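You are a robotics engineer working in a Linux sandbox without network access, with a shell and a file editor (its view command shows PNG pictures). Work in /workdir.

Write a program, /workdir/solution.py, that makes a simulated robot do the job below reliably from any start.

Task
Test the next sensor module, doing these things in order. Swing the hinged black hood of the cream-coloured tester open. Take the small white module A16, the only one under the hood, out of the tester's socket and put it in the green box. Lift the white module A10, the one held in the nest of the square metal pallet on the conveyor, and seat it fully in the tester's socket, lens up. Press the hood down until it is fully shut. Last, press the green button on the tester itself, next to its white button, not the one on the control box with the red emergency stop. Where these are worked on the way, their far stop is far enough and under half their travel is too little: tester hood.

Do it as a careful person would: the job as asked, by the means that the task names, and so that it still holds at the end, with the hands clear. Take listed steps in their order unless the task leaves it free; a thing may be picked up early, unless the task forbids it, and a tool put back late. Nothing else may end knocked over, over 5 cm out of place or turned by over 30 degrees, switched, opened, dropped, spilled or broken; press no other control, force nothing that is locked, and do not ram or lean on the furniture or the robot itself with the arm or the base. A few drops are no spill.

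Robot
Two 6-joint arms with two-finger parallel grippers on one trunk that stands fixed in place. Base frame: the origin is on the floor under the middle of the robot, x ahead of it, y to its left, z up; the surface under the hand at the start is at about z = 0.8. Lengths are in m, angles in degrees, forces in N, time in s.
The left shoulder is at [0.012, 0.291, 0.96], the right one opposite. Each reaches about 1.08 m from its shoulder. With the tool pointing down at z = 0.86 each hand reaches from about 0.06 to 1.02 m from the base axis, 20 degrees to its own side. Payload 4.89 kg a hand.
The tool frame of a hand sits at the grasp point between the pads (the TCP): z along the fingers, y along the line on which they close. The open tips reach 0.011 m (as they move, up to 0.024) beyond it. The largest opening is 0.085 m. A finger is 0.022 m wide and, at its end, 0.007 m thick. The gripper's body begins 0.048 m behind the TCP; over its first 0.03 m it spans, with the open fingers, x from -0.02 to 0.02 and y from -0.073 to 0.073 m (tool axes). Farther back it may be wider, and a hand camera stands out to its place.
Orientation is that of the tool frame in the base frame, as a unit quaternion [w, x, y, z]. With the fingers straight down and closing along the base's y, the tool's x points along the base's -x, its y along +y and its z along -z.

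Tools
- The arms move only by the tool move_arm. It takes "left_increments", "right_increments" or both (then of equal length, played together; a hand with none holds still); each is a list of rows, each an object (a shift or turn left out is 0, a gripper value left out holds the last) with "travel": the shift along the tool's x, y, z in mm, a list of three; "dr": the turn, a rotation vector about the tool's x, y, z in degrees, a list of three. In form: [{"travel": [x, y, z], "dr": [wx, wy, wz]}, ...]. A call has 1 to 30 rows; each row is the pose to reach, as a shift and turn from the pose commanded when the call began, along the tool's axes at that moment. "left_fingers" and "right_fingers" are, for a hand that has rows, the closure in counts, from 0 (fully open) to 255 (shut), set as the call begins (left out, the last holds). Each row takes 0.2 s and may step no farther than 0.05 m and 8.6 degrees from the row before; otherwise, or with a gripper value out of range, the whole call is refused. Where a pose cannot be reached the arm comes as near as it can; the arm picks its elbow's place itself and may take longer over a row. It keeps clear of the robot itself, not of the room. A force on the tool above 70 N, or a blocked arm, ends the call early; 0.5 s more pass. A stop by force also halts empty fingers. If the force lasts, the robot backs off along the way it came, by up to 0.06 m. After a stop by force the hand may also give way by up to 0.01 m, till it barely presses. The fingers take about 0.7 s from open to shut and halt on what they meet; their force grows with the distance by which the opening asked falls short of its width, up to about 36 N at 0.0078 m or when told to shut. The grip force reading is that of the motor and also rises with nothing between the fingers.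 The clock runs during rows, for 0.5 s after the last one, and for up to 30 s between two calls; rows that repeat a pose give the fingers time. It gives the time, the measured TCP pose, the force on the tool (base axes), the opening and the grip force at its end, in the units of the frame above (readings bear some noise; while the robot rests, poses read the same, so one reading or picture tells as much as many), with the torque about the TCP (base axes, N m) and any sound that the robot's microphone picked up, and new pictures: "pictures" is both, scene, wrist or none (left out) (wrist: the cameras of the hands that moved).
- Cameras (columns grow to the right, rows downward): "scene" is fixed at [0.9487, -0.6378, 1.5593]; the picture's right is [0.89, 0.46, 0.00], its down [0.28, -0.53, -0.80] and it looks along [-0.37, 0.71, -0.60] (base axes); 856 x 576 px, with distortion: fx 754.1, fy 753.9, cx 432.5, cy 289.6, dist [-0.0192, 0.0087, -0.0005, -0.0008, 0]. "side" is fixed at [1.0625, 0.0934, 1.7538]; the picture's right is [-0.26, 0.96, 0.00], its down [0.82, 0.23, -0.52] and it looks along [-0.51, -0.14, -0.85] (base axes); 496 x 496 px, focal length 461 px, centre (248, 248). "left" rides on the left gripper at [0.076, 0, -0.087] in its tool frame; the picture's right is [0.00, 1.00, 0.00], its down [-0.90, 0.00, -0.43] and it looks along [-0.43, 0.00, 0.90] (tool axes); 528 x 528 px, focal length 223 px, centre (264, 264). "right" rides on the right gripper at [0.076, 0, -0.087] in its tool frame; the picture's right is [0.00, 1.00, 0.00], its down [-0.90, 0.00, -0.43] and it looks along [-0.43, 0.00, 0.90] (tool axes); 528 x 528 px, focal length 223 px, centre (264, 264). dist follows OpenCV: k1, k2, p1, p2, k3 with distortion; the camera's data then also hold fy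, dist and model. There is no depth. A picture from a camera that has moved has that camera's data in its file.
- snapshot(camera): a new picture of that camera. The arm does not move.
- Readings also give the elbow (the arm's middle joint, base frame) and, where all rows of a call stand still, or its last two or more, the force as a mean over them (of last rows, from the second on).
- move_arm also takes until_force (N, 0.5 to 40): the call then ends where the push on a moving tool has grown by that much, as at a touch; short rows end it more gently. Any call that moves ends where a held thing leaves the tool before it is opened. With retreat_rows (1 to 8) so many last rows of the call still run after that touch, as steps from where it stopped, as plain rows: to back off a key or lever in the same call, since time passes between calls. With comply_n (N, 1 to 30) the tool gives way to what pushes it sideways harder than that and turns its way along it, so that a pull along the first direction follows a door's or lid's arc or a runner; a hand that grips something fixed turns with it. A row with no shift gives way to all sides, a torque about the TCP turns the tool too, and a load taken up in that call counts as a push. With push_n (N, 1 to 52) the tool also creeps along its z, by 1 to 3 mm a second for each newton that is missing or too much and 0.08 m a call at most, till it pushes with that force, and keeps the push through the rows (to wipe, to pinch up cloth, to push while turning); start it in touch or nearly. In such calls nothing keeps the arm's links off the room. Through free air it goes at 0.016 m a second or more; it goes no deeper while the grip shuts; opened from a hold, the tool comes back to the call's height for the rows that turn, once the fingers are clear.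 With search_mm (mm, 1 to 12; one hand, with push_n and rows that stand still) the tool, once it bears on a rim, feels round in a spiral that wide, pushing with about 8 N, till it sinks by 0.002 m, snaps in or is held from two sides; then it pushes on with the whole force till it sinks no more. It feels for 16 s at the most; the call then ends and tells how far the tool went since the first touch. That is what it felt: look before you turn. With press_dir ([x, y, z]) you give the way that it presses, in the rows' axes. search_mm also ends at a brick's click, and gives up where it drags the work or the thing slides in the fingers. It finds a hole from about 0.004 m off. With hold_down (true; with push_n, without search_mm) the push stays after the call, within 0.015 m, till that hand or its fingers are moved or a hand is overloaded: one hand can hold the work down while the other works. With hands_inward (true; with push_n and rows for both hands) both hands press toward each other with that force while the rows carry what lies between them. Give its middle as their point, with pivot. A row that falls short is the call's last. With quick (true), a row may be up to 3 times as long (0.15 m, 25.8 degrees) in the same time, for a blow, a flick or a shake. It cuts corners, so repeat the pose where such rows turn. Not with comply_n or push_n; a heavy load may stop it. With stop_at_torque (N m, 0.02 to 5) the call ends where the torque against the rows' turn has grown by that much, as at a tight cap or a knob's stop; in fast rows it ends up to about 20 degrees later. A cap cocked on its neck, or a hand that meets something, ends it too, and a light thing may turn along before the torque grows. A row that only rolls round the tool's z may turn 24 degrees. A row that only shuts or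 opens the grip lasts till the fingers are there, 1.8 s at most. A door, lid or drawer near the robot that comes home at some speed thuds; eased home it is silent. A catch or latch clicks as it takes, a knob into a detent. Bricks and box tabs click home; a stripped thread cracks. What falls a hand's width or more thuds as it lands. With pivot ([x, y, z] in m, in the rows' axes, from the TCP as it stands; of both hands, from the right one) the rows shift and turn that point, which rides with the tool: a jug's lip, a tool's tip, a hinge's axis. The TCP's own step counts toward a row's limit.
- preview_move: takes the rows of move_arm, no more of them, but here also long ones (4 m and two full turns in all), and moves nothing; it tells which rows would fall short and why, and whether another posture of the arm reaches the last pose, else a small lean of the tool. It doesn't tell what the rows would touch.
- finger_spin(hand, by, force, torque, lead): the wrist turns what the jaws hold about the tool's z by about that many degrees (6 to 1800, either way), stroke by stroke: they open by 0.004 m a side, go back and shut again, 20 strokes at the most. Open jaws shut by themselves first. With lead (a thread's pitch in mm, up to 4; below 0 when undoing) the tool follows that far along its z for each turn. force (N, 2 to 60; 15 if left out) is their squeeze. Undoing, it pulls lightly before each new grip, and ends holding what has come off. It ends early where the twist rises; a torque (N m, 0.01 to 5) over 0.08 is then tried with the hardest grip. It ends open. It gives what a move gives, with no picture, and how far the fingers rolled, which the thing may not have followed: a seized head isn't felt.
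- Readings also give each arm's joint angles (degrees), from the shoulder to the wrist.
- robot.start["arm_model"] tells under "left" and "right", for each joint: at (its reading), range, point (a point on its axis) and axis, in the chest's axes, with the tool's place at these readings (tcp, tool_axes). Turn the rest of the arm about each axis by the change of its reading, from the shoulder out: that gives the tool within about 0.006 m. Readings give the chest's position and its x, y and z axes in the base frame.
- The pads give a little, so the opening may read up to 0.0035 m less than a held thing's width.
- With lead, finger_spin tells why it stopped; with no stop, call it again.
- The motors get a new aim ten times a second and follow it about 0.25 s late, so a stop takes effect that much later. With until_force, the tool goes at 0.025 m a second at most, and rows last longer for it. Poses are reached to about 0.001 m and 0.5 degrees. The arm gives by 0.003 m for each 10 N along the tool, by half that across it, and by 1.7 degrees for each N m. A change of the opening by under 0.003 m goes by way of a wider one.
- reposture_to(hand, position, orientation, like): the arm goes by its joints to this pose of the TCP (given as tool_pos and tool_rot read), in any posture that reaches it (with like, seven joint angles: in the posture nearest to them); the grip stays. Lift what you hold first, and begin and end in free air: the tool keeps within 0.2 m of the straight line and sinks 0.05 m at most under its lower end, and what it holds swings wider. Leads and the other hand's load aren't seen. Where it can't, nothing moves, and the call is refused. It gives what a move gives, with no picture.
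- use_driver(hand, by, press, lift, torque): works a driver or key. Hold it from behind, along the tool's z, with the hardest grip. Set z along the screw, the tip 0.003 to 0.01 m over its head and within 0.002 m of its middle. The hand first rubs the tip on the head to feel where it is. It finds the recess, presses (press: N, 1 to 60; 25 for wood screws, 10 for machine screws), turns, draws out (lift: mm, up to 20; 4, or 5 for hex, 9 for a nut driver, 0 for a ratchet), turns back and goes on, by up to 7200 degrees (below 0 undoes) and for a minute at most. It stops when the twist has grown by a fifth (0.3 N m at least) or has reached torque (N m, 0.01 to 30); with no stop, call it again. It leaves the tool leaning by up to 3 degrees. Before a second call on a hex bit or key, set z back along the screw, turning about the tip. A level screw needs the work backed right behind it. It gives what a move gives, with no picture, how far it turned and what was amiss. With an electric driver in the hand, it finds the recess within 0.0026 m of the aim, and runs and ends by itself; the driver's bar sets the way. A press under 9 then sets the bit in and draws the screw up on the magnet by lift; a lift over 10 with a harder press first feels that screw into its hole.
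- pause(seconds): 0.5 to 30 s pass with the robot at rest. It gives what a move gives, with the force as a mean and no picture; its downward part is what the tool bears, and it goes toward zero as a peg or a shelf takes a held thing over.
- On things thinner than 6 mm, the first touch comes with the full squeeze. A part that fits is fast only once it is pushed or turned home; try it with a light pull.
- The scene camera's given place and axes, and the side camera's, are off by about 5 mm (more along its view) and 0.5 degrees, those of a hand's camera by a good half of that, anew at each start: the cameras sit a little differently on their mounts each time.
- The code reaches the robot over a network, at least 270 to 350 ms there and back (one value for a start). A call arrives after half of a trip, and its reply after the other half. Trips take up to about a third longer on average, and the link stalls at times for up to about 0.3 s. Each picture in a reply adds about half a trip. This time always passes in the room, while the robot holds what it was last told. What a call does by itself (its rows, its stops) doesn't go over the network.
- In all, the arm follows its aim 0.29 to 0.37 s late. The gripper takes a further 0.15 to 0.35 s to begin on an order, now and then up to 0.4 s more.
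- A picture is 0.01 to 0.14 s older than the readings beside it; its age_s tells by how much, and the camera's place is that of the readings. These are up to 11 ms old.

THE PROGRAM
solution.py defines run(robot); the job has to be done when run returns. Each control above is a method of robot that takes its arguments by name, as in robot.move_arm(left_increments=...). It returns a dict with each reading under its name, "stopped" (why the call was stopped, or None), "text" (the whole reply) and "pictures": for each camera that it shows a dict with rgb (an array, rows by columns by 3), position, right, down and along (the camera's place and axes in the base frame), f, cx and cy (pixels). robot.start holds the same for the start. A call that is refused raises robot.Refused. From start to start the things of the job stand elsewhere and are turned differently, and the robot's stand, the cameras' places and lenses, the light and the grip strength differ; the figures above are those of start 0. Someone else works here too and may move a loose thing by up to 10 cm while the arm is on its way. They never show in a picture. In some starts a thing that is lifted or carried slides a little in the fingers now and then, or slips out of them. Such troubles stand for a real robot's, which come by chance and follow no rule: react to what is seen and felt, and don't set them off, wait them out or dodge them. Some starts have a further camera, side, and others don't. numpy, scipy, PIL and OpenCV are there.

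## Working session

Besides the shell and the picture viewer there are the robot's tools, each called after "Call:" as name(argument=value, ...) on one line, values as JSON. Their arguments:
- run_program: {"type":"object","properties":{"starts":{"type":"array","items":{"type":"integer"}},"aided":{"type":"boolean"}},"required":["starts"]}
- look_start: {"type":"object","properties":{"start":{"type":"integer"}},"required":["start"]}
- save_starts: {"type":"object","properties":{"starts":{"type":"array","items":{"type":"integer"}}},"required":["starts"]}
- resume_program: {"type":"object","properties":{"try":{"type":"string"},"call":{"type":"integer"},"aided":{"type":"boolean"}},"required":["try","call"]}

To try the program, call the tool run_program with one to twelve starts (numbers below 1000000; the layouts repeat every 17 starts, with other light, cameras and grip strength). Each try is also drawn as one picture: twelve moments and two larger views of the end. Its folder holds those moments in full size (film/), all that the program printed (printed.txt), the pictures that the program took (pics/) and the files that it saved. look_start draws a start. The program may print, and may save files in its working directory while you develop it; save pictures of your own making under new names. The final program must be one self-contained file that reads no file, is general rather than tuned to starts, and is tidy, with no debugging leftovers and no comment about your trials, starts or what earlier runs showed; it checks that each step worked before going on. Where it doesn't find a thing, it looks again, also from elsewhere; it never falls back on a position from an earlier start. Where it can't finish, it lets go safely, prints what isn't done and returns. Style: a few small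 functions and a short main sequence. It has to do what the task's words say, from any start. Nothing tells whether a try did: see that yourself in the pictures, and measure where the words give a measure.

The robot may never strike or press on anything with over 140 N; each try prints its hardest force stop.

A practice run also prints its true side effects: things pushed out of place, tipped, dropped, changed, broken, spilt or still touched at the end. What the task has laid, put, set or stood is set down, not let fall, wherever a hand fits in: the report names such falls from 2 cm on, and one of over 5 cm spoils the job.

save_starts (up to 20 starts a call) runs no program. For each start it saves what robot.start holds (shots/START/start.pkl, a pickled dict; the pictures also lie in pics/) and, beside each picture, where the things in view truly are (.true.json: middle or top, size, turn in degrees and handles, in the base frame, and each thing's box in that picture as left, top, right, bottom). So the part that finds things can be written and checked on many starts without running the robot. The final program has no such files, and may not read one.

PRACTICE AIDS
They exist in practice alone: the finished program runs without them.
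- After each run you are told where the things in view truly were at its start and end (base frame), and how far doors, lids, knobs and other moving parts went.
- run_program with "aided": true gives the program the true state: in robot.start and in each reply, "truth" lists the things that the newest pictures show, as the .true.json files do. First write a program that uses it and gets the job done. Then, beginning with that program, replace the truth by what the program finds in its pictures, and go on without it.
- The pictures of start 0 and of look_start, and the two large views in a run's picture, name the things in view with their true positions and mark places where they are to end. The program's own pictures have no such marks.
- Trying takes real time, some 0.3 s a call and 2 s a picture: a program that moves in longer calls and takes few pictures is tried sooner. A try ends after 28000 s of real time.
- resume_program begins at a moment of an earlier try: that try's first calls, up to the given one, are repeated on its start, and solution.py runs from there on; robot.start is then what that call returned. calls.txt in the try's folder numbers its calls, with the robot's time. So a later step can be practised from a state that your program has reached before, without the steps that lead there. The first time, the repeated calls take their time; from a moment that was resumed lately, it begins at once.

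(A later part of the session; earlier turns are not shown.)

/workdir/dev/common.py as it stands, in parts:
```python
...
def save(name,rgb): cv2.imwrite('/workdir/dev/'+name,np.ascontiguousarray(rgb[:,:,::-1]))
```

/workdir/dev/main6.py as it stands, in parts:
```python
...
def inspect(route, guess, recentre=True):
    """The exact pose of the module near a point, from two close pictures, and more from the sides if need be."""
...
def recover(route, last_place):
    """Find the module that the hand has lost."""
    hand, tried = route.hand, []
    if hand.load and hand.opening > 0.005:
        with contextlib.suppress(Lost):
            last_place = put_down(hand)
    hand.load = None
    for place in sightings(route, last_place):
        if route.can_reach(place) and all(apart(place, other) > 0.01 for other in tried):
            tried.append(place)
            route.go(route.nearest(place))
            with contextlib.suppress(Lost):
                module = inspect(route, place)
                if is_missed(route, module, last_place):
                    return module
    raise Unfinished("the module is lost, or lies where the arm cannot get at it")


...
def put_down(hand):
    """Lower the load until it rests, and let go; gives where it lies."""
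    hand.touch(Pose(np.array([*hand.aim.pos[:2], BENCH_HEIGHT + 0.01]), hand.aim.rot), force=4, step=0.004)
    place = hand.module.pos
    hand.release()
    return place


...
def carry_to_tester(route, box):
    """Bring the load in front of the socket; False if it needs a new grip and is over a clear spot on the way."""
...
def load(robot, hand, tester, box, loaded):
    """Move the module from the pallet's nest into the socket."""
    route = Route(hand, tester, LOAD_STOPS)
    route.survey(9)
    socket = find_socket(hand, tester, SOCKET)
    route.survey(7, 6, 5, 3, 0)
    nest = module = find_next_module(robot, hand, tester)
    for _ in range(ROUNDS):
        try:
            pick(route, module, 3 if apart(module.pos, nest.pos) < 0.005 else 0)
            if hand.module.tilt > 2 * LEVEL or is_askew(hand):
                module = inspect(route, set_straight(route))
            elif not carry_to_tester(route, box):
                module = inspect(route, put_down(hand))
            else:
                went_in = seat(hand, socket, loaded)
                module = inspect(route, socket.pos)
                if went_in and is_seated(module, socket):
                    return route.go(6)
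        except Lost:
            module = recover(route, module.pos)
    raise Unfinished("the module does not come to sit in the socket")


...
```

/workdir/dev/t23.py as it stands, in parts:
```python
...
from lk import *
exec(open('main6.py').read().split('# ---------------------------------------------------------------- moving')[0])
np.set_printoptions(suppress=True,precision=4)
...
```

View /tmp/s.png

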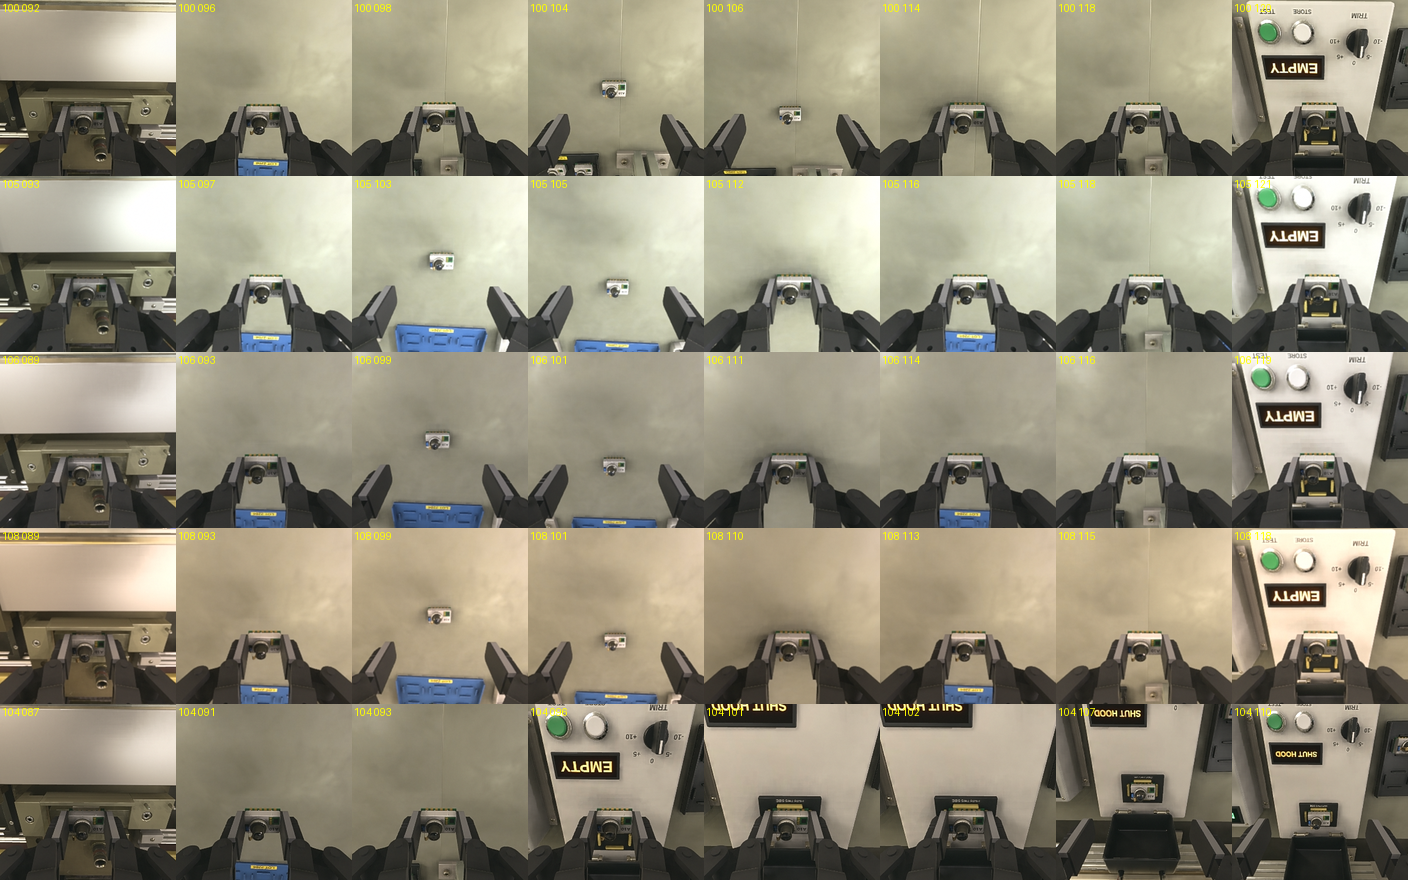

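```bash
cd /workdir/dev; python - <<'E'
s=open('main6.py').read()
s=s.replace('''    """Find the module that the hand has lost."""
    hand, tried = route.hand, []
''','''    """Find the module that the hand has lost."""
    print(f"The {route.hand.side} hand has lost its module and looks for it.")
    hand, tried = route.hand, []
''')
s=s.replace('''            elif not carry_to_tester(route, box):
                module = inspect(route, put_down(hand))
''','''            elif not carry_to_tester(route, box):
                print("The module has shifted in the fingers and is gripped anew.")
                module = inspect(route, put_down(hand))
''')
open('main6.py','w').write(s)
E
cat vis.py main6.py > ../solution.py; cp ../solution.py final_v2.py; diff final_v1.py final_v2.py
cat > chk.py <<'E'
import sys,glob
for d in sorted(glob.glob(f'/workdir/runs/{sys.argv[1]}_*')):
    print(d.split('/')[-1], open(d+'/calls.txt').read().strip().split('\n')[-1], '|', open(d+'/printed.txt').read().replace('\n',' | '))
E
```

```text
594a595
>     print(f"The {route.hand.side} hand has lost its module and looks for it.")
890a892
>                 print("The module has shifted in the fingers and is gripped anew.")
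```

Call:
run_program(starts=[110,111,112,113,114,115,116,117,118,119,120,121])

```text
start 110: the program ran to its end; ended at 296 s after 123 calls; force stops 0; side effects: none; picture: runs/024_start110/film.png
truly, at the start (base frame, m): tester hood middle [0.618, -0.005, 0.868], turned to -0.0 degrees (shut 0.0, open 105.0); green pass box middle [0.242, 0.018, 0.817], turned -86.0 degrees; sensor module middle [0.839, 0.368, 0.963], turned -90.0 degrees; tester socket top [0.622, -0.005, 0.844], turned -90.0 degrees; test button middle [0.492, -0.055, 0.843], slid to -0.0 (shut 0.0, open 0.003); emergency stop button middle [0.51, -0.272, 0.881], slid to 0.0 (shut 0.0, open 0.007); nest switch middle [0.545, -0.15, 0.861], turned to 0.0 degrees (shut 0.0, open 90.0); return button middle [0.494, -0.152, 0.855], slid to -0.0 (shut 0.0, open 0.003); feed button middle [0.494, -0.205, 0.855], slid to -0.0 (shut 0.0, open 0.003); main switch middle [0.6, -0.272, 0.862], turned to 90.0 degrees (shut 0.0, open 90.0); store button middle [0.492, -0.022, 0.843], slid to -0.0 (shut 0.0, open 0.003); trim dial middle [0.5, 0.032, 0.849], turned to 0.0 degrees (shut -90.0, open 90.0); sensor module middle [0.518, 0.177, 0.819], turned -89.0 degrees; sensor module middle [0.517, 0.231, 0.819], turned -89.0 degrees; sensor module middle [0.519, 0.123, 0.819], turned -89.0 degrees; black module tray middle [0.545, 0.178, 0.807], turned -89.0 degrees
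truly, at the end (base frame, m): tester hood middle [0.618, -0.005, 0.868], turned to -0.0 degrees (shut 0.0, open 105.0); sensor module middle [0.245, 0.018, 0.818], turned -91.0 degrees; green pass box middle [0.242, 0.018, 0.817], turned -86.0 degrees; sensor module middle [0.622, -0.006, 0.858], turned -90.0 degrees; tester socket top [0.622, -0.005, 0.844], turned -90.0 degrees; test button middle [0.492, -0.055, 0.843], slid to -0.0 (shut 0.0, open 0.003); emergency stop button middle [0.51, -0.272, 0.881], slid to 0.0 (shut 0.0, open 0.007); feed button middle [0.494, -0.205, 0.855], slid to -0.0 (shut 0.0, open 0.003); main switch middle [0.6, -0.272, 0.862], turned to 90.0 degrees (shut 0.0, open 90.0); return button middle [0.494, -0.152, 0.855], slid to -0.0 (shut 0.0, open 0.003); nest switch middle [0.545, -0.15, 0.861], turned to 0.0 degrees (shut 0.0, open 90.0); sensor module middle [0.517, 0.231, 0.819], turned -89.0 degrees; sensor module middle [0.518, 0.177, 0.819], turned -89.0 degrees; sensor module middle [0.571, 0.233, 0.819], turned -89.0 degrees; red reject box middle [0.534, -0.475, 0.817], turned -93.0 degrees; black module tray middle [0.545, 0.178, 0.807], turned -89.0 degrees
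truly, parts that move: tester hood turns from 0 (shut) to 105 (open) degrees: -0 at the start, -0 to 105 on the way, -0 at the end; test button slides from 0 (shut) to 3 (open) mm: -0 at the start, -0 to 2.8 on the way, -0 at the end; emergency stop button slides from 0 (shut) to 7 (open) mm: 0 at the start, 0 to 0 on the way, 0 at the end; nest switch turns from 0 (shut) to 90 (open) degrees: 0 at the start, 0 to 0 on the way, 0 at the end; return button slides from 0 (shut) to 3 (open) mm: -0 at the start, -0 to -0 on the way, -0 at the end; feed button slides from 0 (shut) to 3 (open) mm: -0 at the start, -0 to -0 on the way, -0 at the end; main switch turns from 0 (shut) to 90 (open) degrees: 90 at the start, 90 to 90 on the way, 90 at the end; store button slides from 0 (shut) to 3 (open) mm: -0 at the start, -0 to -0 on the way, -0 at the end
The job is done.

start 111: the program ran to its end; ended at 279 s after 106 calls; force stops 0; side effects: none; picture: runs/024_start111/film.png
truly, at the start (base frame, m): tester hood middle [0.618, -0.055, 0.868], turned to -0.0 degrees (shut 0.0, open 105.0); green pass box middle [0.345, 0.027, 0.817], turned -68.0 degrees; sensor module middle [0.839, 0.318, 0.963], turned -90.0 degrees; tester socket top [0.622, -0.055, 0.844], turned -90.0 degrees; test button middle [0.492, -0.105, 0.843], slid to -0.0 (shut 0.0, open 0.003); nest switch middle [0.545, -0.2, 0.861], turned to 0.0 degrees (shut 0.0, open 90.0); return button middle [0.494, -0.202, 0.855], slid to -0.0 (shut 0.0, open 0.003); emergency stop button middle [0.51, -0.322, 0.881], slid to 0.0 (shut 0.0, open 0.007); feed button middle [0.494, -0.255, 0.855], slid to -0.0 (shut 0.0, open 0.003); main switch middle [0.6, -0.322, 0.862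], turned to 90.0 degrees (shut 0.0, open 90.0); store button middle [0.492, -0.072, 0.843], slid to -0.0 (shut 0.0, open 0.003); trim dial middle [0.5, -0.018, 0.849], turned to 0.0 degrees (shut -90.0, open 90.0); sensor module middle [0.518, 0.127, 0.819], turned -89.0 degrees; sensor module middle [0.519, 0.073, 0.819], turned -89.0 degrees; sensor module middle [0.517, 0.181, 0.819], turned -89.0 degrees; black module tray middle [0.545, 0.128, 0.807], turned -89.0 degrees
truly, at the end (base frame, m): tester hood middle [0.618, -0.055, 0.868], turned to -0.0 degrees (shut 0.0, open 105.0); sensor module middle [0.318, 0.024, 0.815], turned -135.0 degrees; green pass box middle [0.345, 0.027, 0.817], turned -68.0 degrees; sensor module middle [0.622, -0.055, 0.858], turned -90.0 degrees; tester socket top [0.622, -0.055, 0.844], turned -90.0 degrees; test button middle [0.492, -0.105, 0.843], slid to -0.0 (shut 0.0, open 0.003); emergency stop button middle [0.51, -0.322, 0.881], slid to 0.0 (shut 0.0, open 0.007); feed button middle [0.494, -0.255, 0.855], slid to -0.0 (shut 0.0, open 0.003); main switch middle [0.6, -0.322, 0.862], turned to 90.0 degrees (shut 0.0, open 90.0); return button middle [0.494, -0.202, 0.855], slid to -0.0 (shut 0.0, open 0.003); nest switch middle [0.545, -0.2, 0.861], turned to 0.0 degrees (shut 0.0, open 90.0); sensor module middle [0.517, 0.181, 0.819], turned -89.0 degrees; sensor module middle [0.518, 0.127, 0.819], turned -89.0 degrees; sensor module middle [0.571, 0.183, 0.819], turned -89.0 degrees; red reject box middle [0.534, -0.525, 0.817], turned -93.0 degrees; black module tray middle [0.545, 0.128, 0.807], turned -89.0 degrees
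truly, parts that move: tester hood turns from 0 (shut) to 105 (open) degrees: -0 at the start, -0 to 105 on the way, -0 at the end; test button slides from 0 (shut) to 3 (open) mm: -0 at the start, -0 to 2.7 on the way, -0 at the end; nest switch turns from 0 (shut) to 90 (open) degrees: 0 at the start, 0 to 0 on the way, 0 at the end; return button slides from 0 (shut) to 3 (open) mm: -0 at the start, -0 to -0 on the way, -0 at the end; emergency stop button slides from 0 (shut) to 7 (open) mm: 0 at the start, 0 to 0 on the way, 0 at the end; feed button slides from 0 (shut) to 3 (open) mm: -0 at the start, -0 to -0 on the way, -0 at the end; main switch turns from 0 (shut) to 90 (open) degrees: 90 at the start, 90 to 90 on the way, 90 at the end; store button slides from 0 (shut) to 3 (open) mm: -0 at the start, -0 to -0 on the way, -0 at the end
The right hand has lost its module and looks for it.
The job is done.

start 112: the program ran to its end; ended at 354 s after 141 calls; force stops 0; side effects: none; picture: runs/024_start112/film.png
truly, at the start (base frame, m): tester hood middle [0.618, -0.055, 0.868], turned to -0.0 degrees (shut 0.0, open 105.0); green pass box middle [0.391, 0.062, 0.817], turned 150.0 degrees; sensor module middle [0.839, 0.318, 0.963], turned -90.0 degrees; tester socket top [0.622, -0.055, 0.844], turned -90.0 degrees; test button middle [0.492, -0.105, 0.843], slid to -0.0 (shut 0.0, open 0.003); emergency stop button middle [0.51, -0.322, 0.881], slid to 0.0 (shut 0.0, open 0.007); nest switch middle [0.545, -0.2, 0.861], turned to 0.0 degrees (shut 0.0, open 90.0); feed button middle [0.494, -0.255, 0.855], slid to -0.0 (shut 0.0, open 0.003); return button middle [0.494, -0.202, 0.855], slid to -0.0 (shut 0.0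, open 0.003); main switch middle [0.6, -0.322, 0.862], turned to 90.0 degrees (shut 0.0, open 90.0); sensor module middle [0.517, 0.181, 0.819], turned -89.0 degrees; sensor module middle [0.518, 0.127, 0.819], turned -89.0 degrees; trim dial middle [0.5, -0.018, 0.849], turned to 0.0 degrees (shut -90.0, open 90.0); sensor module middle [0.519, 0.073, 0.819], turned -89.0 degrees; sensor module middle [0.571, 0.183, 0.819], turned -89.0 degrees; black module tray middle [0.545, 0.128, 0.807], turned -89.0 degrees
truly, at the end (base frame, m): tester hood middle [0.618, -0.055, 0.868], turned to -0.0 degrees (shut 0.0, open 105.0); sensor module middle [0.393, 0.062, 0.818], turned -90.0 degrees; green pass box middle [0.391, 0.062, 0.817], turned 150.0 degrees; sensor module middle [0.621, -0.054, 0.858], turned -90.0 degrees; tester socket top [0.622, -0.055, 0.844], turned -90.0 degrees; test button middle [0.492, -0.105, 0.843], slid to -0.0 (shut 0.0, open 0.003); emergency stop button middle [0.51, -0.322, 0.881], slid to 0.0 (shut 0.0, open 0.007); feed button middle [0.494, -0.255, 0.855], slid to -0.0 (shut 0.0, open 0.003); main switch middle [0.6, -0.322, 0.862], turned to 90.0 degrees (shut 0.0, open 90.0); return button middle [0.494, -0.202, 0.855], slid to -0.0 (shut 0.0, open 0.003); nest switch middle [0.545, -0.2, 0.861], turned to 0.0 degrees (shut 0.0, open 90.0); sensor module middle [0.517, 0.181, 0.819], turned -89.0 degrees; sensor module middle [0.518, 0.127, 0.819], turned -89.0 degrees; sensor module middle [0.571, 0.183, 0.819], turned -89.0 degrees; red reject box middle [0.534, -0.525, 0.817], turned -93.0 degrees; black module tray middle [0.545, 0.128, 0.807], turned -89.0 degrees
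truly, parts that move: tester hood turns from 0 (shut) to 105 (open) degrees: -0 at the start, -0 to 105 on the way, -0 at the end; test button slides from 0 (shut) to 3 (open) mm: -0 at the start, -0 to 2.8 on the way, -0 at the end; emergency stop button slides from 0 (shut) to 7 (open) mm: 0 at the start, 0 to 0 on the way, 0 at the end; nest switch turns from 0 (shut) to 90 (open) degrees: 0 at the start, 0 to 0 on the way, 0 at the end; feed button slides from 0 (shut) to 3 (open) mm: -0 at the start, -0 to -0 on the way, -0 at the end; return button slides from 0 (shut) to 3 (open) mm: -0 at the start, -0 to -0 on the way, -0 at the end; main switch turns from 0 (shut) to 90 (open) degrees: 90 at the start, 90 to 90 on the way, 90 at the end; trim dial turns from -90 (shut) to 90 (open) degrees: 0 at the start, 0 to 0 on the way, 0 at the end
The module has shifted in the fingers and is gripped anew.
The left hand has lost its module and looks for it.
The job is done.

start 113: the program ran to its end; ended at 269 s after 112 calls; force stops 0; side effects: none; picture: runs/024_start113/film.png
truly, at the start (base frame, m): tester hood middle [0.618, -0.055, 0.868], turned to -0.0 degrees (shut 0.0, open 105.0); green pass box middle [0.26, -0.022, 0.817], turned -171.0 degrees; sensor module middle [0.839, 0.318, 0.963], turned -90.0 degrees; tester socket top [0.622, -0.055, 0.844], turned -90.0 degrees; test button middle [0.492, -0.105, 0.843], slid to -0.0 (shut 0.0, open 0.003); nest switch middle [0.545, -0.2, 0.861], turned to 0.0 degrees (shut 0.0, open 90.0); emergency stop button middle [0.51, -0.322, 0.881], slid to 0.0 (shut 0.0, open 0.007); return button middle [0.494, -0.202, 0.855], slid to -0.0 (shut 0.0, open 0.003); feed button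 middle [0.494, -0.255, 0.855], slid to -0.0 (shut 0.0, open 0.003); main switch middle [0.6, -0.322, 0.862], turned to 90.0 degrees (shut 0.0, open 90.0); store button middle [0.492, -0.072, 0.843], slid to -0.0 (shut 0.0, open 0.003); trim dial middle [0.5, -0.018, 0.849], turned to 0.0 degrees (shut -90.0, open 90.0); sensor module middle [0.517, 0.181, 0.819], turned -89.0 degrees; sensor module middle [0.518, 0.127, 0.819], turned -89.0 degrees; sensor module middle [0.519, 0.073, 0.819], turned -89.0 degrees; sensor module middle [0.571, 0.183, 0.819], turned -89.0 degrees
truly, at the end (base frame, m): tester hood middle [0.618, -0.055, 0.868], turned to -0.0 degrees (shut 0.0, open 105.0); sensor module middle [0.262, -0.022, 0.818], turned -90.0 degrees; green pass box middle [0.26, -0.022, 0.817], turned -171.0 degrees; sensor module middle [0.622, -0.056, 0.858], turned -90.0 degrees; tester socket top [0.622, -0.055, 0.844], turned -90.0 degrees; test button middle [0.492, -0.105, 0.843], slid to -0.0 (shut 0.0, open 0.003); emergency stop button middle [0.51, -0.322, 0.881], slid to 0.0 (shut 0.0, open 0.007); feed button middle [0.494, -0.255, 0.855], slid to -0.0 (shut 0.0, open 0.003); main switch middle [0.6, -0.322, 0.862], turned to 90.0 degrees (shut 0.0, open 90.0); return button middle [0.494, -0.202, 0.855], slid to -0.0 (shut 0.0, open 0.003); nest switch middle [0.545, -0.2, 0.861], turned to 0.0 degrees (shut 0.0, open 90.0); sensor module middle [0.517, 0.181, 0.819], turned -89.0 degrees; sensor module middle [0.518, 0.127, 0.819], turned -89.0 degrees; sensor module middle [0.571, 0.183, 0.819], turned -89.0 degrees; red reject box middle [0.534, -0.525, 0.817], turned -93.0 degrees; black module tray middle [0.545, 0.128, 0.807], turned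 -89.0 degrees
truly, parts that move: tester hood turns from 0 (shut) to 105 (open) degrees: -0 at the start, -0 to 105 on the way, -0 at the end; test button slides from 0 (shut) to 3 (open) mm: -0 at the start, -0 to 2.7 on the way, -0 at the end; nest switch turns from 0 (shut) to 90 (open) degrees: 0 at the start, 0 to 0 on the way, 0 at the end; emergency stop button slides from 0 (shut) to 7 (open) mm: 0 at the start, 0 to 0 on the way, 0 at the end; return button slides from 0 (shut) to 3 (open) mm: -0 at the start, -0 to -0 on the way, -0 at the end; feed button slides from 0 (shut) to 3 (open) mm: -0 at the start, -0 to -0 on the way, -0 at the end; main switch turns from 0 (shut) to 90 (open) degrees: 90 at the start, 90 to 90 on the way, 90 at the end; store button slides from 0 (shut) to 3 (open) mm: -0 at the start, -0 to -0 on the way, -0 at the end
The job is done.

start 114: the program ran to its end; ended at 366 s after 149 calls; force stops 0; side effects: none; picture: runs/024_start114/film.png
truly, at the start (base frame, m): tester hood middle [0.618, -0.055, 0.868], turned to -0.0 degrees (shut 0.0, open 105.0); green pass box middle [0.312, -0.067, 0.817], turned 95.0 degrees; sensor module middle [0.839, 0.318, 0.963], turned -90.0 degrees; tester socket top [0.622, -0.055, 0.844], turned -90.0 degrees; test button middle [0.492, -0.105, 0.843], slid to -0.0 (shut 0.0, open 0.003); emergency stop button middle [0.51, -0.322, 0.881], slid to 0.0 (shut 0.0, open 0.007); nest switch middle [0.545, -0.2, 0.861], turned to 0.0 degrees (shut 0.0, open 90.0); sensor module middle [0.517, 0.181, 0.819], turned -89.0 degrees; return button middle [0.494, -0.202, 0.855], slid to -0.0 (shut 0.0, open 0.003); feed button middle [0.494, -0.255, 0.855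], slid to -0.0 (shut 0.0, open 0.003); sensor module middle [0.518, 0.127, 0.819], turned -89.0 degrees; sensor module middle [0.571, 0.183, 0.819], turned -89.0 degrees; main switch middle [0.6, -0.322, 0.862], turned to 90.0 degrees (shut 0.0, open 90.0); sensor module middle [0.519, 0.073, 0.819], turned -89.0 degrees; black module tray middle [0.545, 0.128, 0.807], turned -89.0 degrees; trim dial middle [0.5, -0.018, 0.849], turned to 0.0 degrees (shut -90.0, open 90.0)
truly, at the end (base frame, m): tester hood middle [0.618, -0.055, 0.868], turned to -0.0 degrees (shut 0.0, open 105.0); sensor module middle [0.313, -0.067, 0.818], turned -91.0 degrees; green pass box middle [0.312, -0.067, 0.817], turned 95.0 degrees; sensor module middle [0.623, -0.055, 0.858], turned -90.0 degrees; tester socket top [0.622, -0.055, 0.844], turned -90.0 degrees; test button middle [0.492, -0.105, 0.843], slid to -0.0 (shut 0.0, open 0.003); emergency stop button middle [0.51, -0.322, 0.881], slid to 0.0 (shut 0.0, open 0.007); feed button middle [0.494, -0.255, 0.855], slid to -0.0 (shut 0.0, open 0.003); main switch middle [0.6, -0.322, 0.862], turned to 90.0 degrees (shut 0.0, open 90.0); return button middle [0.494, -0.202, 0.855], slid to -0.0 (shut 0.0, open 0.003); nest switch middle [0.545, -0.2, 0.861], turned to 0.0 degrees (shut 0.0, open 90.0); sensor module middle [0.517, 0.181, 0.819], turned -89.0 degrees; sensor module middle [0.518, 0.127, 0.819], turned -89.0 degrees; sensor module middle [0.571, 0.183, 0.819], turned -89.0 degrees; red reject box middle [0.534, -0.525, 0.817], turned -93.0 degrees; black module tray middle [0.545, 0.128, 0.807], turned -89.0 degrees
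truly, parts that move: tester hood turns from 0 (shut) to 105 (open) degrees: -0 at the start, -0 to 105 on the way, -0 at the end; test button slides from 0 (shut) to 3 (open) mm: -0 at the start, -0 to 2.7 on the way, -0 at the end; emergency stop button slides from 0 (shut) to 7 (open) mm: 0 at the start, 0 to 0 on the way, 0 at the end; nest switch turns from 0 (shut) to 90 (open) degrees: 0 at the start, 0 to 0 on the way, 0 at the end; return button slides from 0 (shut) to 3 (open) mm: -0 at the start, -0 to -0 on the way, -0 at the end; feed button slides from 0 (shut) to 3 (open) mm: -0 at the start, -0 to -0 on the way, -0 at the end; main switch turns from 0 (shut) to 90 (open) degrees: 90 at the start, 90 to 90 on the way, 90 at the end; trim dial turns from -90 (shut) to 90 (open) degrees: 0 at the start, 0 to 0 on the way, 0 at the end
The module has shifted in the fingers and is gripped anew.
The job is done.

start 115: the program ran to its end; ended at 267 s after 109 calls; force stops 0; side effects: none; picture: runs/024_start115/film.png
truly, at the start (base frame, m): tester hood middle [0.618, -0.005, 0.868], turned to -0.0 degrees (shut 0.0, open 105.0); green pass box middle [0.378, 0.023, 0.817], turned 92.0 degrees; sensor module middle [0.839, 0.368, 0.963], turned -90.0 degrees; tester socket top [0.622, -0.005, 0.844], turned -90.0 degrees; test button middle [0.492, -0.055, 0.843], slid to -0.0 (shut 0.0, open 0.003); nest switch middle [0.545, -0.15, 0.861], turned to 0.0 degrees (shut 0.0, open 90.0); emergency stop button middle [0.51, -0.272, 0.881], slid to 0.0 (shut 0.0, open 0.007); return button middle [0.494, -0.152, 0.855], slid to -0.0 (shut 0.0, open 0.003); feed button middle [0.494, -0.205, 0.855], slid to -0.0 (shut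 0.0, open 0.003); main switch middle [0.6, -0.272, 0.862], turned to 90.0 degrees (shut 0.0, open 90.0); store button middle [0.492, -0.022, 0.843], slid to -0.0 (shut 0.0, open 0.003); trim dial middle [0.5, 0.032, 0.849], turned to 0.0 degrees (shut -90.0, open 90.0); sensor module middle [0.517, 0.231, 0.819], turned -88.0 degrees; sensor module middle [0.518, 0.177, 0.819], turned -88.0 degrees; sensor module middle [0.519, 0.123, 0.819], turned -88.0 degrees; sensor module middle [0.571, 0.233, 0.819], turned -88.0 degrees
truly, at the end (base frame, m): tester hood middle [0.618, -0.005, 0.868], turned to -0.0 degrees (shut 0.0, open 105.0); sensor module middle [0.379, 0.023, 0.818], turned -90.0 degrees; green pass box middle [0.378, 0.023, 0.817], turned 92.0 degrees; sensor module middle [0.622, -0.005, 0.858], turned -90.0 degrees; tester socket top [0.622, -0.005, 0.844], turned -90.0 degrees; test button middle [0.492, -0.055, 0.843], slid to -0.0 (shut 0.0, open 0.003); emergency stop button middle [0.51, -0.272, 0.881], slid to 0.0 (shut 0.0, open 0.007); feed button middle [0.494, -0.205, 0.855], slid to -0.0 (shut 0.0, open 0.003); main switch middle [0.6, -0.272, 0.862], turned to 90.0 degrees (shut 0.0, open 90.0); return button middle [0.494, -0.152, 0.855], slid to -0.0 (shut 0.0, open 0.003); nest switch middle [0.545, -0.15, 0.861], turned to 0.0 degrees (shut 0.0, open 90.0); sensor module middle [0.517, 0.231, 0.819], turned -88.0 degrees; sensor module middle [0.518, 0.177, 0.819], turned -88.0 degrees; sensor module middle [0.571, 0.233, 0.819], turned -88.0 degrees; red reject box middle [0.534, -0.475, 0.817], turned -93.0 degrees; black module tray middle [0.545, 0.178, 0.807], turned -88.0 degrees
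truly, parts that move: tester hood turns from 0 (shut) to 105 (open) degrees: -0 at the start, -0 to 105 on the way, -0 at the end; test button slides from 0 (shut) to 3 (open) mm: -0 at the start, -0 to 2.7 on the way, -0 at the end; nest switch turns from 0 (shut) to 90 (open) degrees: 0 at the start, 0 to 0 on the way, 0 at the end; emergency stop button slides from 0 (shut) to 7 (open) mm: 0 at the start, 0 to 0 on the way, 0 at the end; return button slides from 0 (shut) to 3 (open) mm: -0 at the start, -0 to -0 on the way, -0 at the end; feed button slides from 0 (shut) to 3 (open) mm: -0 at the start, -0 to -0 on the way, -0 at the end; main switch turns from 0 (shut) to 90 (open) degrees: 90 at the start, 90 to 90 on the way, 90 at the end; store button slides from 0 (shut) to 3 (open) mm: -0 at the start, -0 to -0 on the way, -0 at the end
The job is done.

start 116: the program ran to its end; ended at 294 s after 121 calls; force stops 0; side effects: none; picture: runs/024_start116/film.png
truly, at the start (base frame, m): tester hood middle [0.618, -0.055, 0.868], turned to -0.0 degrees (shut 0.0, open 105.0); green pass box middle [0.376, 0.084, 0.817], turned -136.0 degrees; sensor module middle [0.839, 0.318, 0.963], turned -90.0 degrees; tester socket top [0.622, -0.055, 0.844], turned -90.0 degrees; test button middle [0.492, -0.105, 0.843], slid to -0.0 (shut 0.0, open 0.003); emergency stop button middle [0.51, -0.322, 0.881], slid to 0.0 (shut 0.0, open 0.007); nest switch middle [0.545, -0.2, 0.861], turned to 0.0 degrees (shut 0.0, open 90.0); main switch middle [0.6, -0.322, 0.862], turned to 90.0 degrees (shut 0.0, open 90.0); feed button middle [0.494, -0.255, 0.855], slid to -0.0 (shut 0.0, open 0.003); return button middle [0.494, -0.202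, 0.855], slid to -0.0 (shut 0.0, open 0.003); sensor module middle [0.517, 0.181, 0.819], turned -89.0 degrees; sensor module middle [0.518, 0.127, 0.819], turned -89.0 degrees; sensor module middle [0.571, 0.183, 0.819], turned -89.0 degrees; sensor module middle [0.519, 0.073, 0.819], turned -89.0 degrees; store button middle [0.492, -0.072, 0.843], slid to -0.0 (shut 0.0, open 0.003); black module tray middle [0.545, 0.128, 0.807], turned -89.0 degrees
truly, at the end (base frame, m): tester hood middle [0.618, -0.055, 0.868], turned to -0.0 degrees (shut 0.0, open 105.0); sensor module middle [0.377, 0.082, 0.818], turned -90.0 degrees; green pass box middle [0.376, 0.084, 0.817], turned -136.0 degrees; sensor module middle [0.621, -0.055, 0.858], turned -90.0 degrees; tester socket top [0.622, -0.055, 0.844], turned -90.0 degrees; test button middle [0.492, -0.105, 0.843], slid to -0.0 (shut 0.0, open 0.003); emergency stop button middle [0.51, -0.322, 0.881], slid to 0.0 (shut 0.0, open 0.007); feed button middle [0.494, -0.255, 0.855], slid to -0.0 (shut 0.0, open 0.003); main switch middle [0.6, -0.322, 0.862], turned to 90.0 degrees (shut 0.0, open 90.0); return button middle [0.494, -0.202, 0.855], slid to -0.0 (shut 0.0, open 0.003); nest switch middle [0.545, -0.2, 0.861], turned to 0.0 degrees (shut 0.0, open 90.0); sensor module middle [0.517, 0.181, 0.819], turned -89.0 degrees; sensor module middle [0.518, 0.127, 0.819], turned -89.0 degrees; red reject box middle [0.534, -0.525, 0.817], turned -93.0 degrees; sensor module middle [0.571, 0.183, 0.819], turned -89.0 degrees; black module tray middle [0.545, 0.128, 0.807], turned -89.0 degrees
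truly, parts that move: tester hood turns from 0 (shut) to 105 (open) degrees: -0 at the start, -0 to 105 on the way, -0 at the end; test button slides from 0 (shut) to 3 (open) mm: -0 at the start, -0 to 2.7 on the way, -0 at the end; emergency stop button slides from 0 (shut) to 7 (open) mm: 0 at the start, 0 to 0 on the way, 0 at the end; nest switch turns from 0 (shut) to 90 (open) degrees: 0 at the start, 0 to 0 on the way, 0 at the end; main switch turns from 0 (shut) to 90 (open) degrees: 90 at the start, 90 to 90 on the way, 90 at the end; feed button slides from 0 (shut) to 3 (open) mm: -0 at the start, -0 to -0 on the way, -0 at the end; return button slides from 0 (shut) to 3 (open) mm: -0 at the start, -0 to -0 on the way, -0 at the end; store button slides from 0 (shut) to 3 (open) mm: -0 at the start, -0 to -0 on the way, -0 at the end
The module has shifted in the fingers and is gripped anew.
The job is done.

start 117: the program ran to its end; ended at 270 s after 109 calls; force stops 0; side effects: none; picture: runs/024_start117/film.png
truly, at the start (base frame, m): tester hood middle [0.618, -0.055, 0.868], turned to -0.0 degrees (shut 0.0, open 105.0); green pass box middle [0.346, 0.009, 0.817], turned -99.0 degrees; sensor module middle [0.839, 0.318, 0.963], turned -90.0 degrees; tester socket top [0.622, -0.055, 0.844], turned -90.0 degrees; test button middle [0.492, -0.105, 0.843], slid to -0.0 (shut 0.0, open 0.003); emergency stop button middle [0.51, -0.322, 0.881], slid to 0.0 (shut 0.0, open 0.007); feed button middle [0.494, -0.255, 0.855], slid to -0.0 (shut 0.0, open 0.003); nest switch middle [0.545, -0.2, 0.861], turned to 0.0 degrees (shut 0.0, open 90.0); return button middle [0.494, -0.202, 0.855], slid to -0.0 (shut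 0.0, open 0.003); main switch middle [0.6, -0.322, 0.862], turned to 90.0 degrees (shut 0.0, open 90.0); sensor module middle [0.517, 0.181, 0.819], turned -89.0 degrees; sensor module middle [0.518, 0.127, 0.819], turned -89.0 degrees; store button middle [0.492, -0.072, 0.843], slid to -0.0 (shut 0.0, open 0.003); sensor module middle [0.519, 0.073, 0.819], turned -89.0 degrees; trim dial middle [0.5, -0.018, 0.849], turned to 0.0 degrees (shut -90.0, open 90.0); sensor module middle [0.571, 0.183, 0.819], turned -89.0 degrees
truly, at the end (base frame, m): tester hood middle [0.618, -0.055, 0.868], turned to -0.0 degrees (shut 0.0, open 105.0); sensor module middle [0.349, 0.008, 0.818], turned -90.0 degrees; green pass box middle [0.346, 0.009, 0.817], turned -99.0 degrees; sensor module middle [0.622, -0.055, 0.858], turned -90.0 degrees; tester socket top [0.622, -0.055, 0.844], turned -90.0 degrees; test button middle [0.492, -0.105, 0.843], slid to -0.0 (shut 0.0, open 0.003); emergency stop button middle [0.51, -0.322, 0.881], slid to 0.0 (shut 0.0, open 0.007); feed button middle [0.494, -0.255, 0.855], slid to -0.0 (shut 0.0, open 0.003); main switch middle [0.6, -0.322, 0.862], turned to 90.0 degrees (shut 0.0, open 90.0); return button middle [0.494, -0.202, 0.855], slid to -0.0 (shut 0.0, open 0.003); nest switch middle [0.545, -0.2, 0.861], turned to 0.0 degrees (shut 0.0, open 90.0); sensor module middle [0.517, 0.181, 0.819], turned -89.0 degrees; sensor module middle [0.518, 0.127, 0.819], turned -89.0 degrees; sensor module middle [0.571, 0.183, 0.819], turned -89.0 degrees; red reject box middle [0.534, -0.525, 0.817], turned -93.0 degrees; black module tray middle [0.545, 0.128, 0.807], turned -89.0 degrees
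truly, parts that move: tester hood turns from 0 (shut) to 105 (open) degrees: -0 at the start, -0 to 105 on the way, -0 at the end; test button slides from 0 (shut) to 3 (open) mm: -0 at the start, -0 to 2.8 on the way, -0 at the end; emergency stop button slides from 0 (shut) to 7 (open) mm: 0 at the start, 0 to 0 on the way, 0 at the end; feed button slides from 0 (shut) to 3 (open) mm: -0 at the start, -0 to -0 on the way, -0 at the end; nest switch turns from 0 (shut) to 90 (open) degrees: 0 at the start, 0 to 0 on the way, 0 at the end; return button slides from 0 (shut) to 3 (open) mm: -0 at the start, -0 to -0 on the way, -0 at the end; main switch turns from 0 (shut) to 90 (open) degrees: 90 at the start, 90 to 90 on the way, 90 at the end; store button slides from 0 (shut) to 3 (open) mm: -0 at the start, -0 to -0 on the way, -0 at the end
The job is done.

start 118: the program ran to its end; ended at 319 s after 130 calls; force stops 0; side effects: none; picture: runs/024_start118/film.png
truly, at the start (base frame, m): tester hood middle [0.618, -0.055, 0.868], turned to -0.0 degrees (shut 0.0, open 105.0); green pass box middle [0.345, -0.067, 0.817], turned 67.0 degrees; sensor module middle [0.839, 0.318, 0.963], turned -90.0 degrees; tester socket top [0.622, -0.055, 0.844], turned -90.0 degrees; test button middle [0.492, -0.105, 0.843], slid to -0.0 (shut 0.0, open 0.003); nest switch middle [0.545, -0.2, 0.861], turned to 0.0 degrees (shut 0.0, open 90.0); emergency stop button middle [0.51, -0.322, 0.881], slid to 0.0 (shut 0.0, open 0.007); sensor module middle [0.518, 0.127, 0.819], turned -89.0 degrees; sensor module middle [0.517, 0.181, 0.819], turned -89.0 degrees; return button middle [0.494, -0.202, 0.855], slid to -0.0 (shut 0.0,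 open 0.003); feed button middle [0.494, -0.255, 0.855], slid to -0.0 (shut 0.0, open 0.003); sensor module middle [0.519, 0.073, 0.819], turned -89.0 degrees; trim dial middle [0.5, -0.018, 0.849], turned to 0.0 degrees (shut -90.0, open 90.0); black module tray middle [0.545, 0.128, 0.807], turned -89.0 degrees; sensor module middle [0.571, 0.183, 0.819], turned -89.0 degrees; main switch middle [0.6, -0.322, 0.862], turned to 90.0 degrees (shut 0.0, open 90.0)
truly, at the end (base frame, m): tester hood middle [0.618, -0.055, 0.868], turned to -0.0 degrees (shut 0.0, open 105.0); sensor module middle [0.345, -0.068, 0.818], turned -90.0 degrees; green pass box middle [0.345, -0.067, 0.817], turned 67.0 degrees; sensor module middle [0.621, -0.054, 0.858], turned -90.0 degrees; tester socket top [0.622, -0.055, 0.844], turned -90.0 degrees; test button middle [0.492, -0.105, 0.843], slid to -0.0 (shut 0.0, open 0.003); emergency stop button middle [0.51, -0.322, 0.881], slid to 0.0 (shut 0.0, open 0.007); feed button middle [0.494, -0.255, 0.855], slid to -0.0 (shut 0.0, open 0.003); main switch middle [0.6, -0.322, 0.862], turned to 90.0 degrees (shut 0.0, open 90.0); return button middle [0.494, -0.202, 0.855], slid to -0.0 (shut 0.0, open 0.003); nest switch middle [0.545, -0.2, 0.861], turned to 0.0 degrees (shut 0.0, open 90.0); sensor module middle [0.517, 0.181, 0.819], turned -89.0 degrees; sensor module middle [0.518, 0.127, 0.819], turned -89.0 degrees; red reject box middle [0.534, -0.525, 0.817], turned -93.0 degrees; sensor module middle [0.571, 0.183, 0.819], turned -89.0 degrees; black module tray middle [0.545, 0.128, 0.807], turned -89.0 degrees
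truly, parts that move: tester hood turns from 0 (shut) to 105 (open) degrees: -0 at the start, -0 to 105 on the way, -0 at the end; test button slides from 0 (shut) to 3 (open) mm: -0 at the start, -0 to 2.8 on the way, -0 at the end; nest switch turns from 0 (shut) to 90 (open) degrees: 0 at the start, 0 to 0 on the way, 0 at the end; emergency stop button slides from 0 (shut) to 7 (open) mm: 0 at the start, 0 to 0 on the way, 0 at the end; return button slides from 0 (shut) to 3 (open) mm: -0 at the start, -0 to -0 on the way, -0 at the end; feed button slides from 0 (shut) to 3 (open) mm: -0 at the start, -0 to -0 on the way, -0 at the end; trim dial turns from -90 (shut) to 90 (open) degrees: 0 at the start, 0 to 0 on the way, 0 at the end; main switch turns from 0 (shut) to 90 (open) degrees: 90 at the start, 90 to 90 on the way, 90 at the end
The module has shifted in the fingers and is gripped anew.
The job is done.

start 119: the program ran to its end; ended at 272 s after 112 calls; force stops 0; side effects: none; picture: runs/024_start119/film.png
truly, at the start (base frame, m): tester hood middle [0.668, -0.105, 0.868], turned to -0.0 degrees (shut 0.0, open 105.0); green pass box middle [0.39, -0.015, 0.817], turned -10.0 degrees; sensor module middle [0.889, 0.268, 0.963], turned -90.0 degrees; tester socket top [0.672, -0.105, 0.844], turned -90.0 degrees; test button middle [0.542, -0.155, 0.843], slid to -0.0 (shut 0.0, open 0.003); emergency stop button middle [0.56, -0.372, 0.881], slid to 0.0 (shut 0.0, open 0.007); sensor module middle [0.567, 0.131, 0.819], turned -88.0 degrees; feed button middle [0.544, -0.305, 0.855], slid to -0.0 (shut 0.0, open 0.003); return button middle [0.544, -0.252, 0.855], slid to -0.0 (shut 0.0, open 0.003);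 sensor module middle [0.568, 0.077, 0.819], turned -88.0 degrees; nest switch middle [0.595, -0.25, 0.861], turned to 0.0 degrees (shut 0.0, open 90.0); sensor module middle [0.621, 0.133, 0.819], turned -88.0 degrees; black module tray middle [0.595, 0.078, 0.807], turned -88.0 degrees; sensor module middle [0.569, 0.023, 0.819], turned -88.0 degrees; trim dial middle [0.55, -0.068, 0.849], turned to 0.0 degrees (shut -90.0, open 90.0); main switch middle [0.65, -0.372, 0.862], turned to 90.0 degrees (shut 0.0, open 90.0)
truly, at the end (base frame, m): tester hood middle [0.668, -0.105, 0.868], turned to -0.0 degrees (shut 0.0, open 105.0); sensor module middle [0.391, -0.015, 0.818], turned -90.0 degrees; green pass box middle [0.39, -0.015, 0.817], turned -10.0 degrees; sensor module middle [0.672, -0.105, 0.858], turned -90.0 degrees; tester socket top [0.672, -0.105, 0.844], turned -90.0 degrees; test button middle [0.542, -0.155, 0.843], slid to -0.0 (shut 0.0, open 0.003); emergency stop button middle [0.56, -0.372, 0.881], slid to 0.0 (shut 0.0, open 0.007); feed button middle [0.544, -0.305, 0.855], slid to -0.0 (shut 0.0, open 0.003); main switch middle [0.65, -0.372, 0.862], turned to 90.0 degrees (shut 0.0, open 90.0); return button middle [0.544, -0.252, 0.855], slid to -0.0 (shut 0.0, open 0.003); nest switch middle [0.595, -0.25, 0.861], turned to 0.0 degrees (shut 0.0, open 90.0); sensor module middle [0.567, 0.131, 0.819], turned -88.0 degrees; sensor module middle [0.568, 0.077, 0.819], turned -88.0 degrees; sensor module middle [0.621, 0.133, 0.819], turned -88.0 degrees; red reject box middle [0.584, -0.575, 0.817], turned -93.0 degrees; black module tray middle [0.595, 0.078, 0.807], turned -88.0 degrees
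truly, parts that move: tester hood turns from 0 (shut) to 105 (open) degrees: -0 at the start, -0 to 105 on the way, -0 at the end; test button slides from 0 (shut) to 3 (open) mm: -0 at the start, -0 to 2.6 on the way, -0 at the end; emergency stop button slides from 0 (shut) to 7 (open) mm: 0 at the start, 0 to 0 on the way, 0 at the end; feed button slides from 0 (shut) to 3 (open) mm: -0 at the start, -0 to -0 on the way, -0 at the end; return button slides from 0 (shut) to 3 (open) mm: -0 at the start, -0 to -0 on the way, -0 at the end; nest switch turns from 0 (shut) to 90 (open) degrees: 0 at the start, 0 to 0 on the way, 0 at the end; trim dial turns from -90 (shut) to 90 (open) degrees: 0 at the start, 0 to 0 on the way, 0 at the end; main switch turns from 0 (shut) to 90 (open) degrees: 90 at the start, 90 to 90 on the way, 90 at the end
The job is done.

start 120: the program ran to its end; ended at 322 s after 128 calls; force stops 0; side effects: none; picture: runs/024_start120/film.png
truly, at the start (base frame, m): tester hood middle [0.618, -0.055, 0.868], turned to -0.0 degrees (shut 0.0, open 105.0); green pass box middle [0.295, -0.025, 0.817], turned -168.0 degrees; sensor module middle [0.839, 0.318, 0.963], turned -90.0 degrees; tester socket top [0.622, -0.055, 0.844], turned -90.0 degrees; test button middle [0.492, -0.105, 0.843], slid to -0.0 (shut 0.0, open 0.003); main switch middle [0.6, -0.322, 0.862], turned to 90.0 degrees (shut 0.0, open 90.0); emergency stop button middle [0.51, -0.322, 0.881], slid to 0.0 (shut 0.0, open 0.007); nest switch middle [0.545, -0.2, 0.861], turned to 0.0 degrees (shut 0.0, open 90.0); feed button middle [0.494, -0.255, 0.855], slid to -0.0 (shut 0.0, open 0.003); return button middle [0.494, -0.202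, 0.855], slid to -0.0 (shut 0.0, open 0.003); sensor module middle [0.517, 0.181, 0.819], turned -89.0 degrees; sensor module middle [0.518, 0.127, 0.819], turned -89.0 degrees; sensor module middle [0.571, 0.183, 0.819], turned -89.0 degrees; sensor module middle [0.519, 0.073, 0.819], turned -89.0 degrees; black module tray middle [0.545, 0.128, 0.807], turned -89.0 degrees; store button middle [0.492, -0.072, 0.843], slid to -0.0 (shut 0.0, open 0.003)
truly, at the end (base frame, m): tester hood middle [0.618, -0.055, 0.868], turned to -0.0 degrees (shut 0.0, open 105.0); sensor module middle [0.296, -0.024, 0.818], turned -90.0 degrees; green pass box middle [0.295, -0.025, 0.817], turned -168.0 degrees; sensor module middle [0.621, -0.055, 0.858], turned -90.0 degrees; tester socket top [0.622, -0.055, 0.844], turned -90.0 degrees; test button middle [0.492, -0.105, 0.843], slid to -0.0 (shut 0.0, open 0.003); emergency stop button middle [0.51, -0.322, 0.881], slid to 0.0 (shut 0.0, open 0.007); feed button middle [0.494, -0.255, 0.855], slid to -0.0 (shut 0.0, open 0.003); main switch middle [0.6, -0.322, 0.862], turned to 90.0 degrees (shut 0.0, open 90.0); return button middle [0.494, -0.202, 0.855], slid to -0.0 (shut 0.0, open 0.003); nest switch middle [0.545, -0.2, 0.861], turned to 0.0 degrees (shut 0.0, open 90.0); sensor module middle [0.517, 0.181, 0.819], turned -89.0 degrees; sensor module middle [0.518, 0.127, 0.819], turned -89.0 degrees; sensor module middle [0.571, 0.183, 0.819], turned -89.0 degrees; red reject box middle [0.534, -0.525, 0.817], turned -93.0 degrees; black module tray middle [0.545, 0.128, 0.807], turned -89.0 degrees
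truly, parts that move: tester hood turns from 0 (shut) to 105 (open) degrees: -0 at the start, -0 to 105 on the way, -0 at the end; test button slides from 0 (shut) to 3 (open) mm: -0 at the start, -0 to 2.8 on the way, -0 at the end; main switch turns from 0 (shut) to 90 (open) degrees: 90 at the start, 90 to 90 on the way, 90 at the end; emergency stop button slides from 0 (shut) to 7 (open) mm: 0 at the start, 0 to 0 on the way, 0 at the end; nest switch turns from 0 (shut) to 90 (open) degrees: 0 at the start, 0 to 0 on the way, 0 at the end; feed button slides from 0 (shut) to 3 (open) mm: -0 at the start, -0 to -0 on the way, -0 at the end; return button slides from 0 (shut) to 3 (open) mm: -0 at the start, -0 to -0 on the way, -0 at the end; store button slides from 0 (shut) to 3 (open) mm: -0 at the start, -0 to -0 on the way, -0 at the end
The module has shifted in the fingers and is gripped anew.
The job is done.

start 121: the program ran to its end; ended at 266 s after 109 calls; force stops 0; side effects: none; picture: runs/024_start121/film.png
truly, at the start (base frame, m): tester hood middle [0.618, -0.055, 0.868], turned to -0.0 degrees (shut 0.0, open 105.0); green pass box middle [0.234, 0.016, 0.817], turned -20.0 degrees; sensor module middle [0.839, 0.318, 0.963], turned -90.0 degrees; tester socket top [0.622, -0.055, 0.844], turned -90.0 degrees; test button middle [0.492, -0.105, 0.843], slid to -0.0 (shut 0.0, open 0.003); main switch middle [0.6, -0.322, 0.862], turned to 90.0 degrees (shut 0.0, open 90.0); emergency stop button middle [0.51, -0.322, 0.881], slid to 0.0 (shut 0.0, open 0.007); nest switch middle [0.545, -0.2, 0.861], turned to 0.0 degrees (shut 0.0, open 90.0); sensor module middle [0.517, 0.181, 0.819], turned -89.0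 degrees; sensor module middle [0.518, 0.127, 0.819], turned -89.0 degrees; feed button middle [0.494, -0.255, 0.855], slid to -0.0 (shut 0.0, open 0.003); sensor module middle [0.519, 0.073, 0.819], turned -89.0 degrees; trim dial middle [0.5, -0.018, 0.849], turned to 0.0 degrees (shut -90.0, open 90.0); sensor module middle [0.571, 0.183, 0.819], turned -89.0 degrees; return button middle [0.494, -0.202, 0.855], slid to -0.0 (shut 0.0, open 0.003); black module tray middle [0.545, 0.128, 0.807], turned -89.0 degrees
truly, at the end (base frame, m): tester hood middle [0.618, -0.055, 0.868], turned to -0.0 degrees (shut 0.0, open 105.0); sensor module middle [0.235, 0.015, 0.818], turned -89.0 degrees; green pass box middle [0.234, 0.016, 0.817], turned -20.0 degrees; sensor module middle [0.623, -0.056, 0.858], turned -89.0 degrees; tester socket top [0.622, -0.055, 0.844], turned -90.0 degrees; test button middle [0.492, -0.105, 0.843], slid to -0.0 (shut 0.0, open 0.003); emergency stop button middle [0.51, -0.322, 0.881], slid to 0.0 (shut 0.0, open 0.007); feed button middle [0.494, -0.255, 0.855], slid to -0.0 (shut 0.0, open 0.003); main switch middle [0.6, -0.322, 0.862], turned to 90.0 degrees (shut 0.0, open 90.0); return button middle [0.494, -0.202, 0.855], slid to -0.0 (shut 0.0, open 0.003); nest switch middle [0.545, -0.2, 0.861], turned to 0.0 degrees (shut 0.0, open 90.0); sensor module middle [0.517, 0.181, 0.819], turned -89.0 degrees; sensor module middle [0.518, 0.127, 0.819], turned -89.0 degrees; sensor module middle [0.571, 0.183, 0.819], turned -89.0 degrees; red reject box middle [0.534, -0.525, 0.817], turned -93.0 degrees; black module tray middle [0.545, 0.128, 0.807], turned -89.0 degrees
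truly, parts that move: tester hood turns from 0 (shut) to 105 (open) degrees: -0 at the start, -0 to 105 on the way, -0 at the end; test button slides from 0 (shut) to 3 (open) mm: -0 at the start, -0 to 2.7 on the way, -0 at the end; main switch turns from 0 (shut) to 90 (open) degrees: 90 at the start, 90 to 90 on the way, 90 at the end; emergency stop button slides from 0 (shut) to 7 (open) mm: 0 at the start, 0 to 0 on the way, 0 at the end; nest switch turns from 0 (shut) to 90 (open) degrees: 0 at the start, 0 to 0 on the way, 0 at the end; feed button slides from 0 (shut) to 3 (open) mm: -0 at the start, -0 to -0 on the way, -0 at the end; trim dial turns from -90 (shut) to 90 (open) degrees: 0 at the start, 0 to 0 on the way, 0 at the end; return button slides from 0 (shut) to 3 (open) mm: -0 at the start, -0 to -0 on the way, -0 at the end
The job is done.
```

```bash
cd /workdir; cat > dev/sheet2.py <<'E'
import sys,glob,os
from PIL import Image,ImageDraw
out,run,side,first,n=sys.argv[1],sys.argv[2],sys.argv[3],int(sys.argv[4]),int(sys.argv[5])
W=200; C=7
fs=sorted(f for f in glob.glob(f'/workdir/runs/{run}/pics/*_{side}.png'))[1:][first:first+n]
im=Image.new('RGB',(W*C,W*((len(fs)+C-1)//C)))
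for c,f in enumerate(fs):
    p=Image.open(f).crop((114,110,414,410)).resize((W,W),Image.LANCZOS); ImageDraw.Draw(p).text((2,2),run[-3:]+' '+os.path.basename(f)[:3],fill='yellow'); im.paste(p,(c%C*W,c//C*W))
im.save(out)
E
python dev/sheet2.py /tmp/a.png 024_start114 left 7 28; python dev/sheet2.py /tmp/b.png 024_start111 right 5 14;  python dev/sheet2.py /tmp/c.png 024_start112 left 7 28
```

```text
(no output)
```

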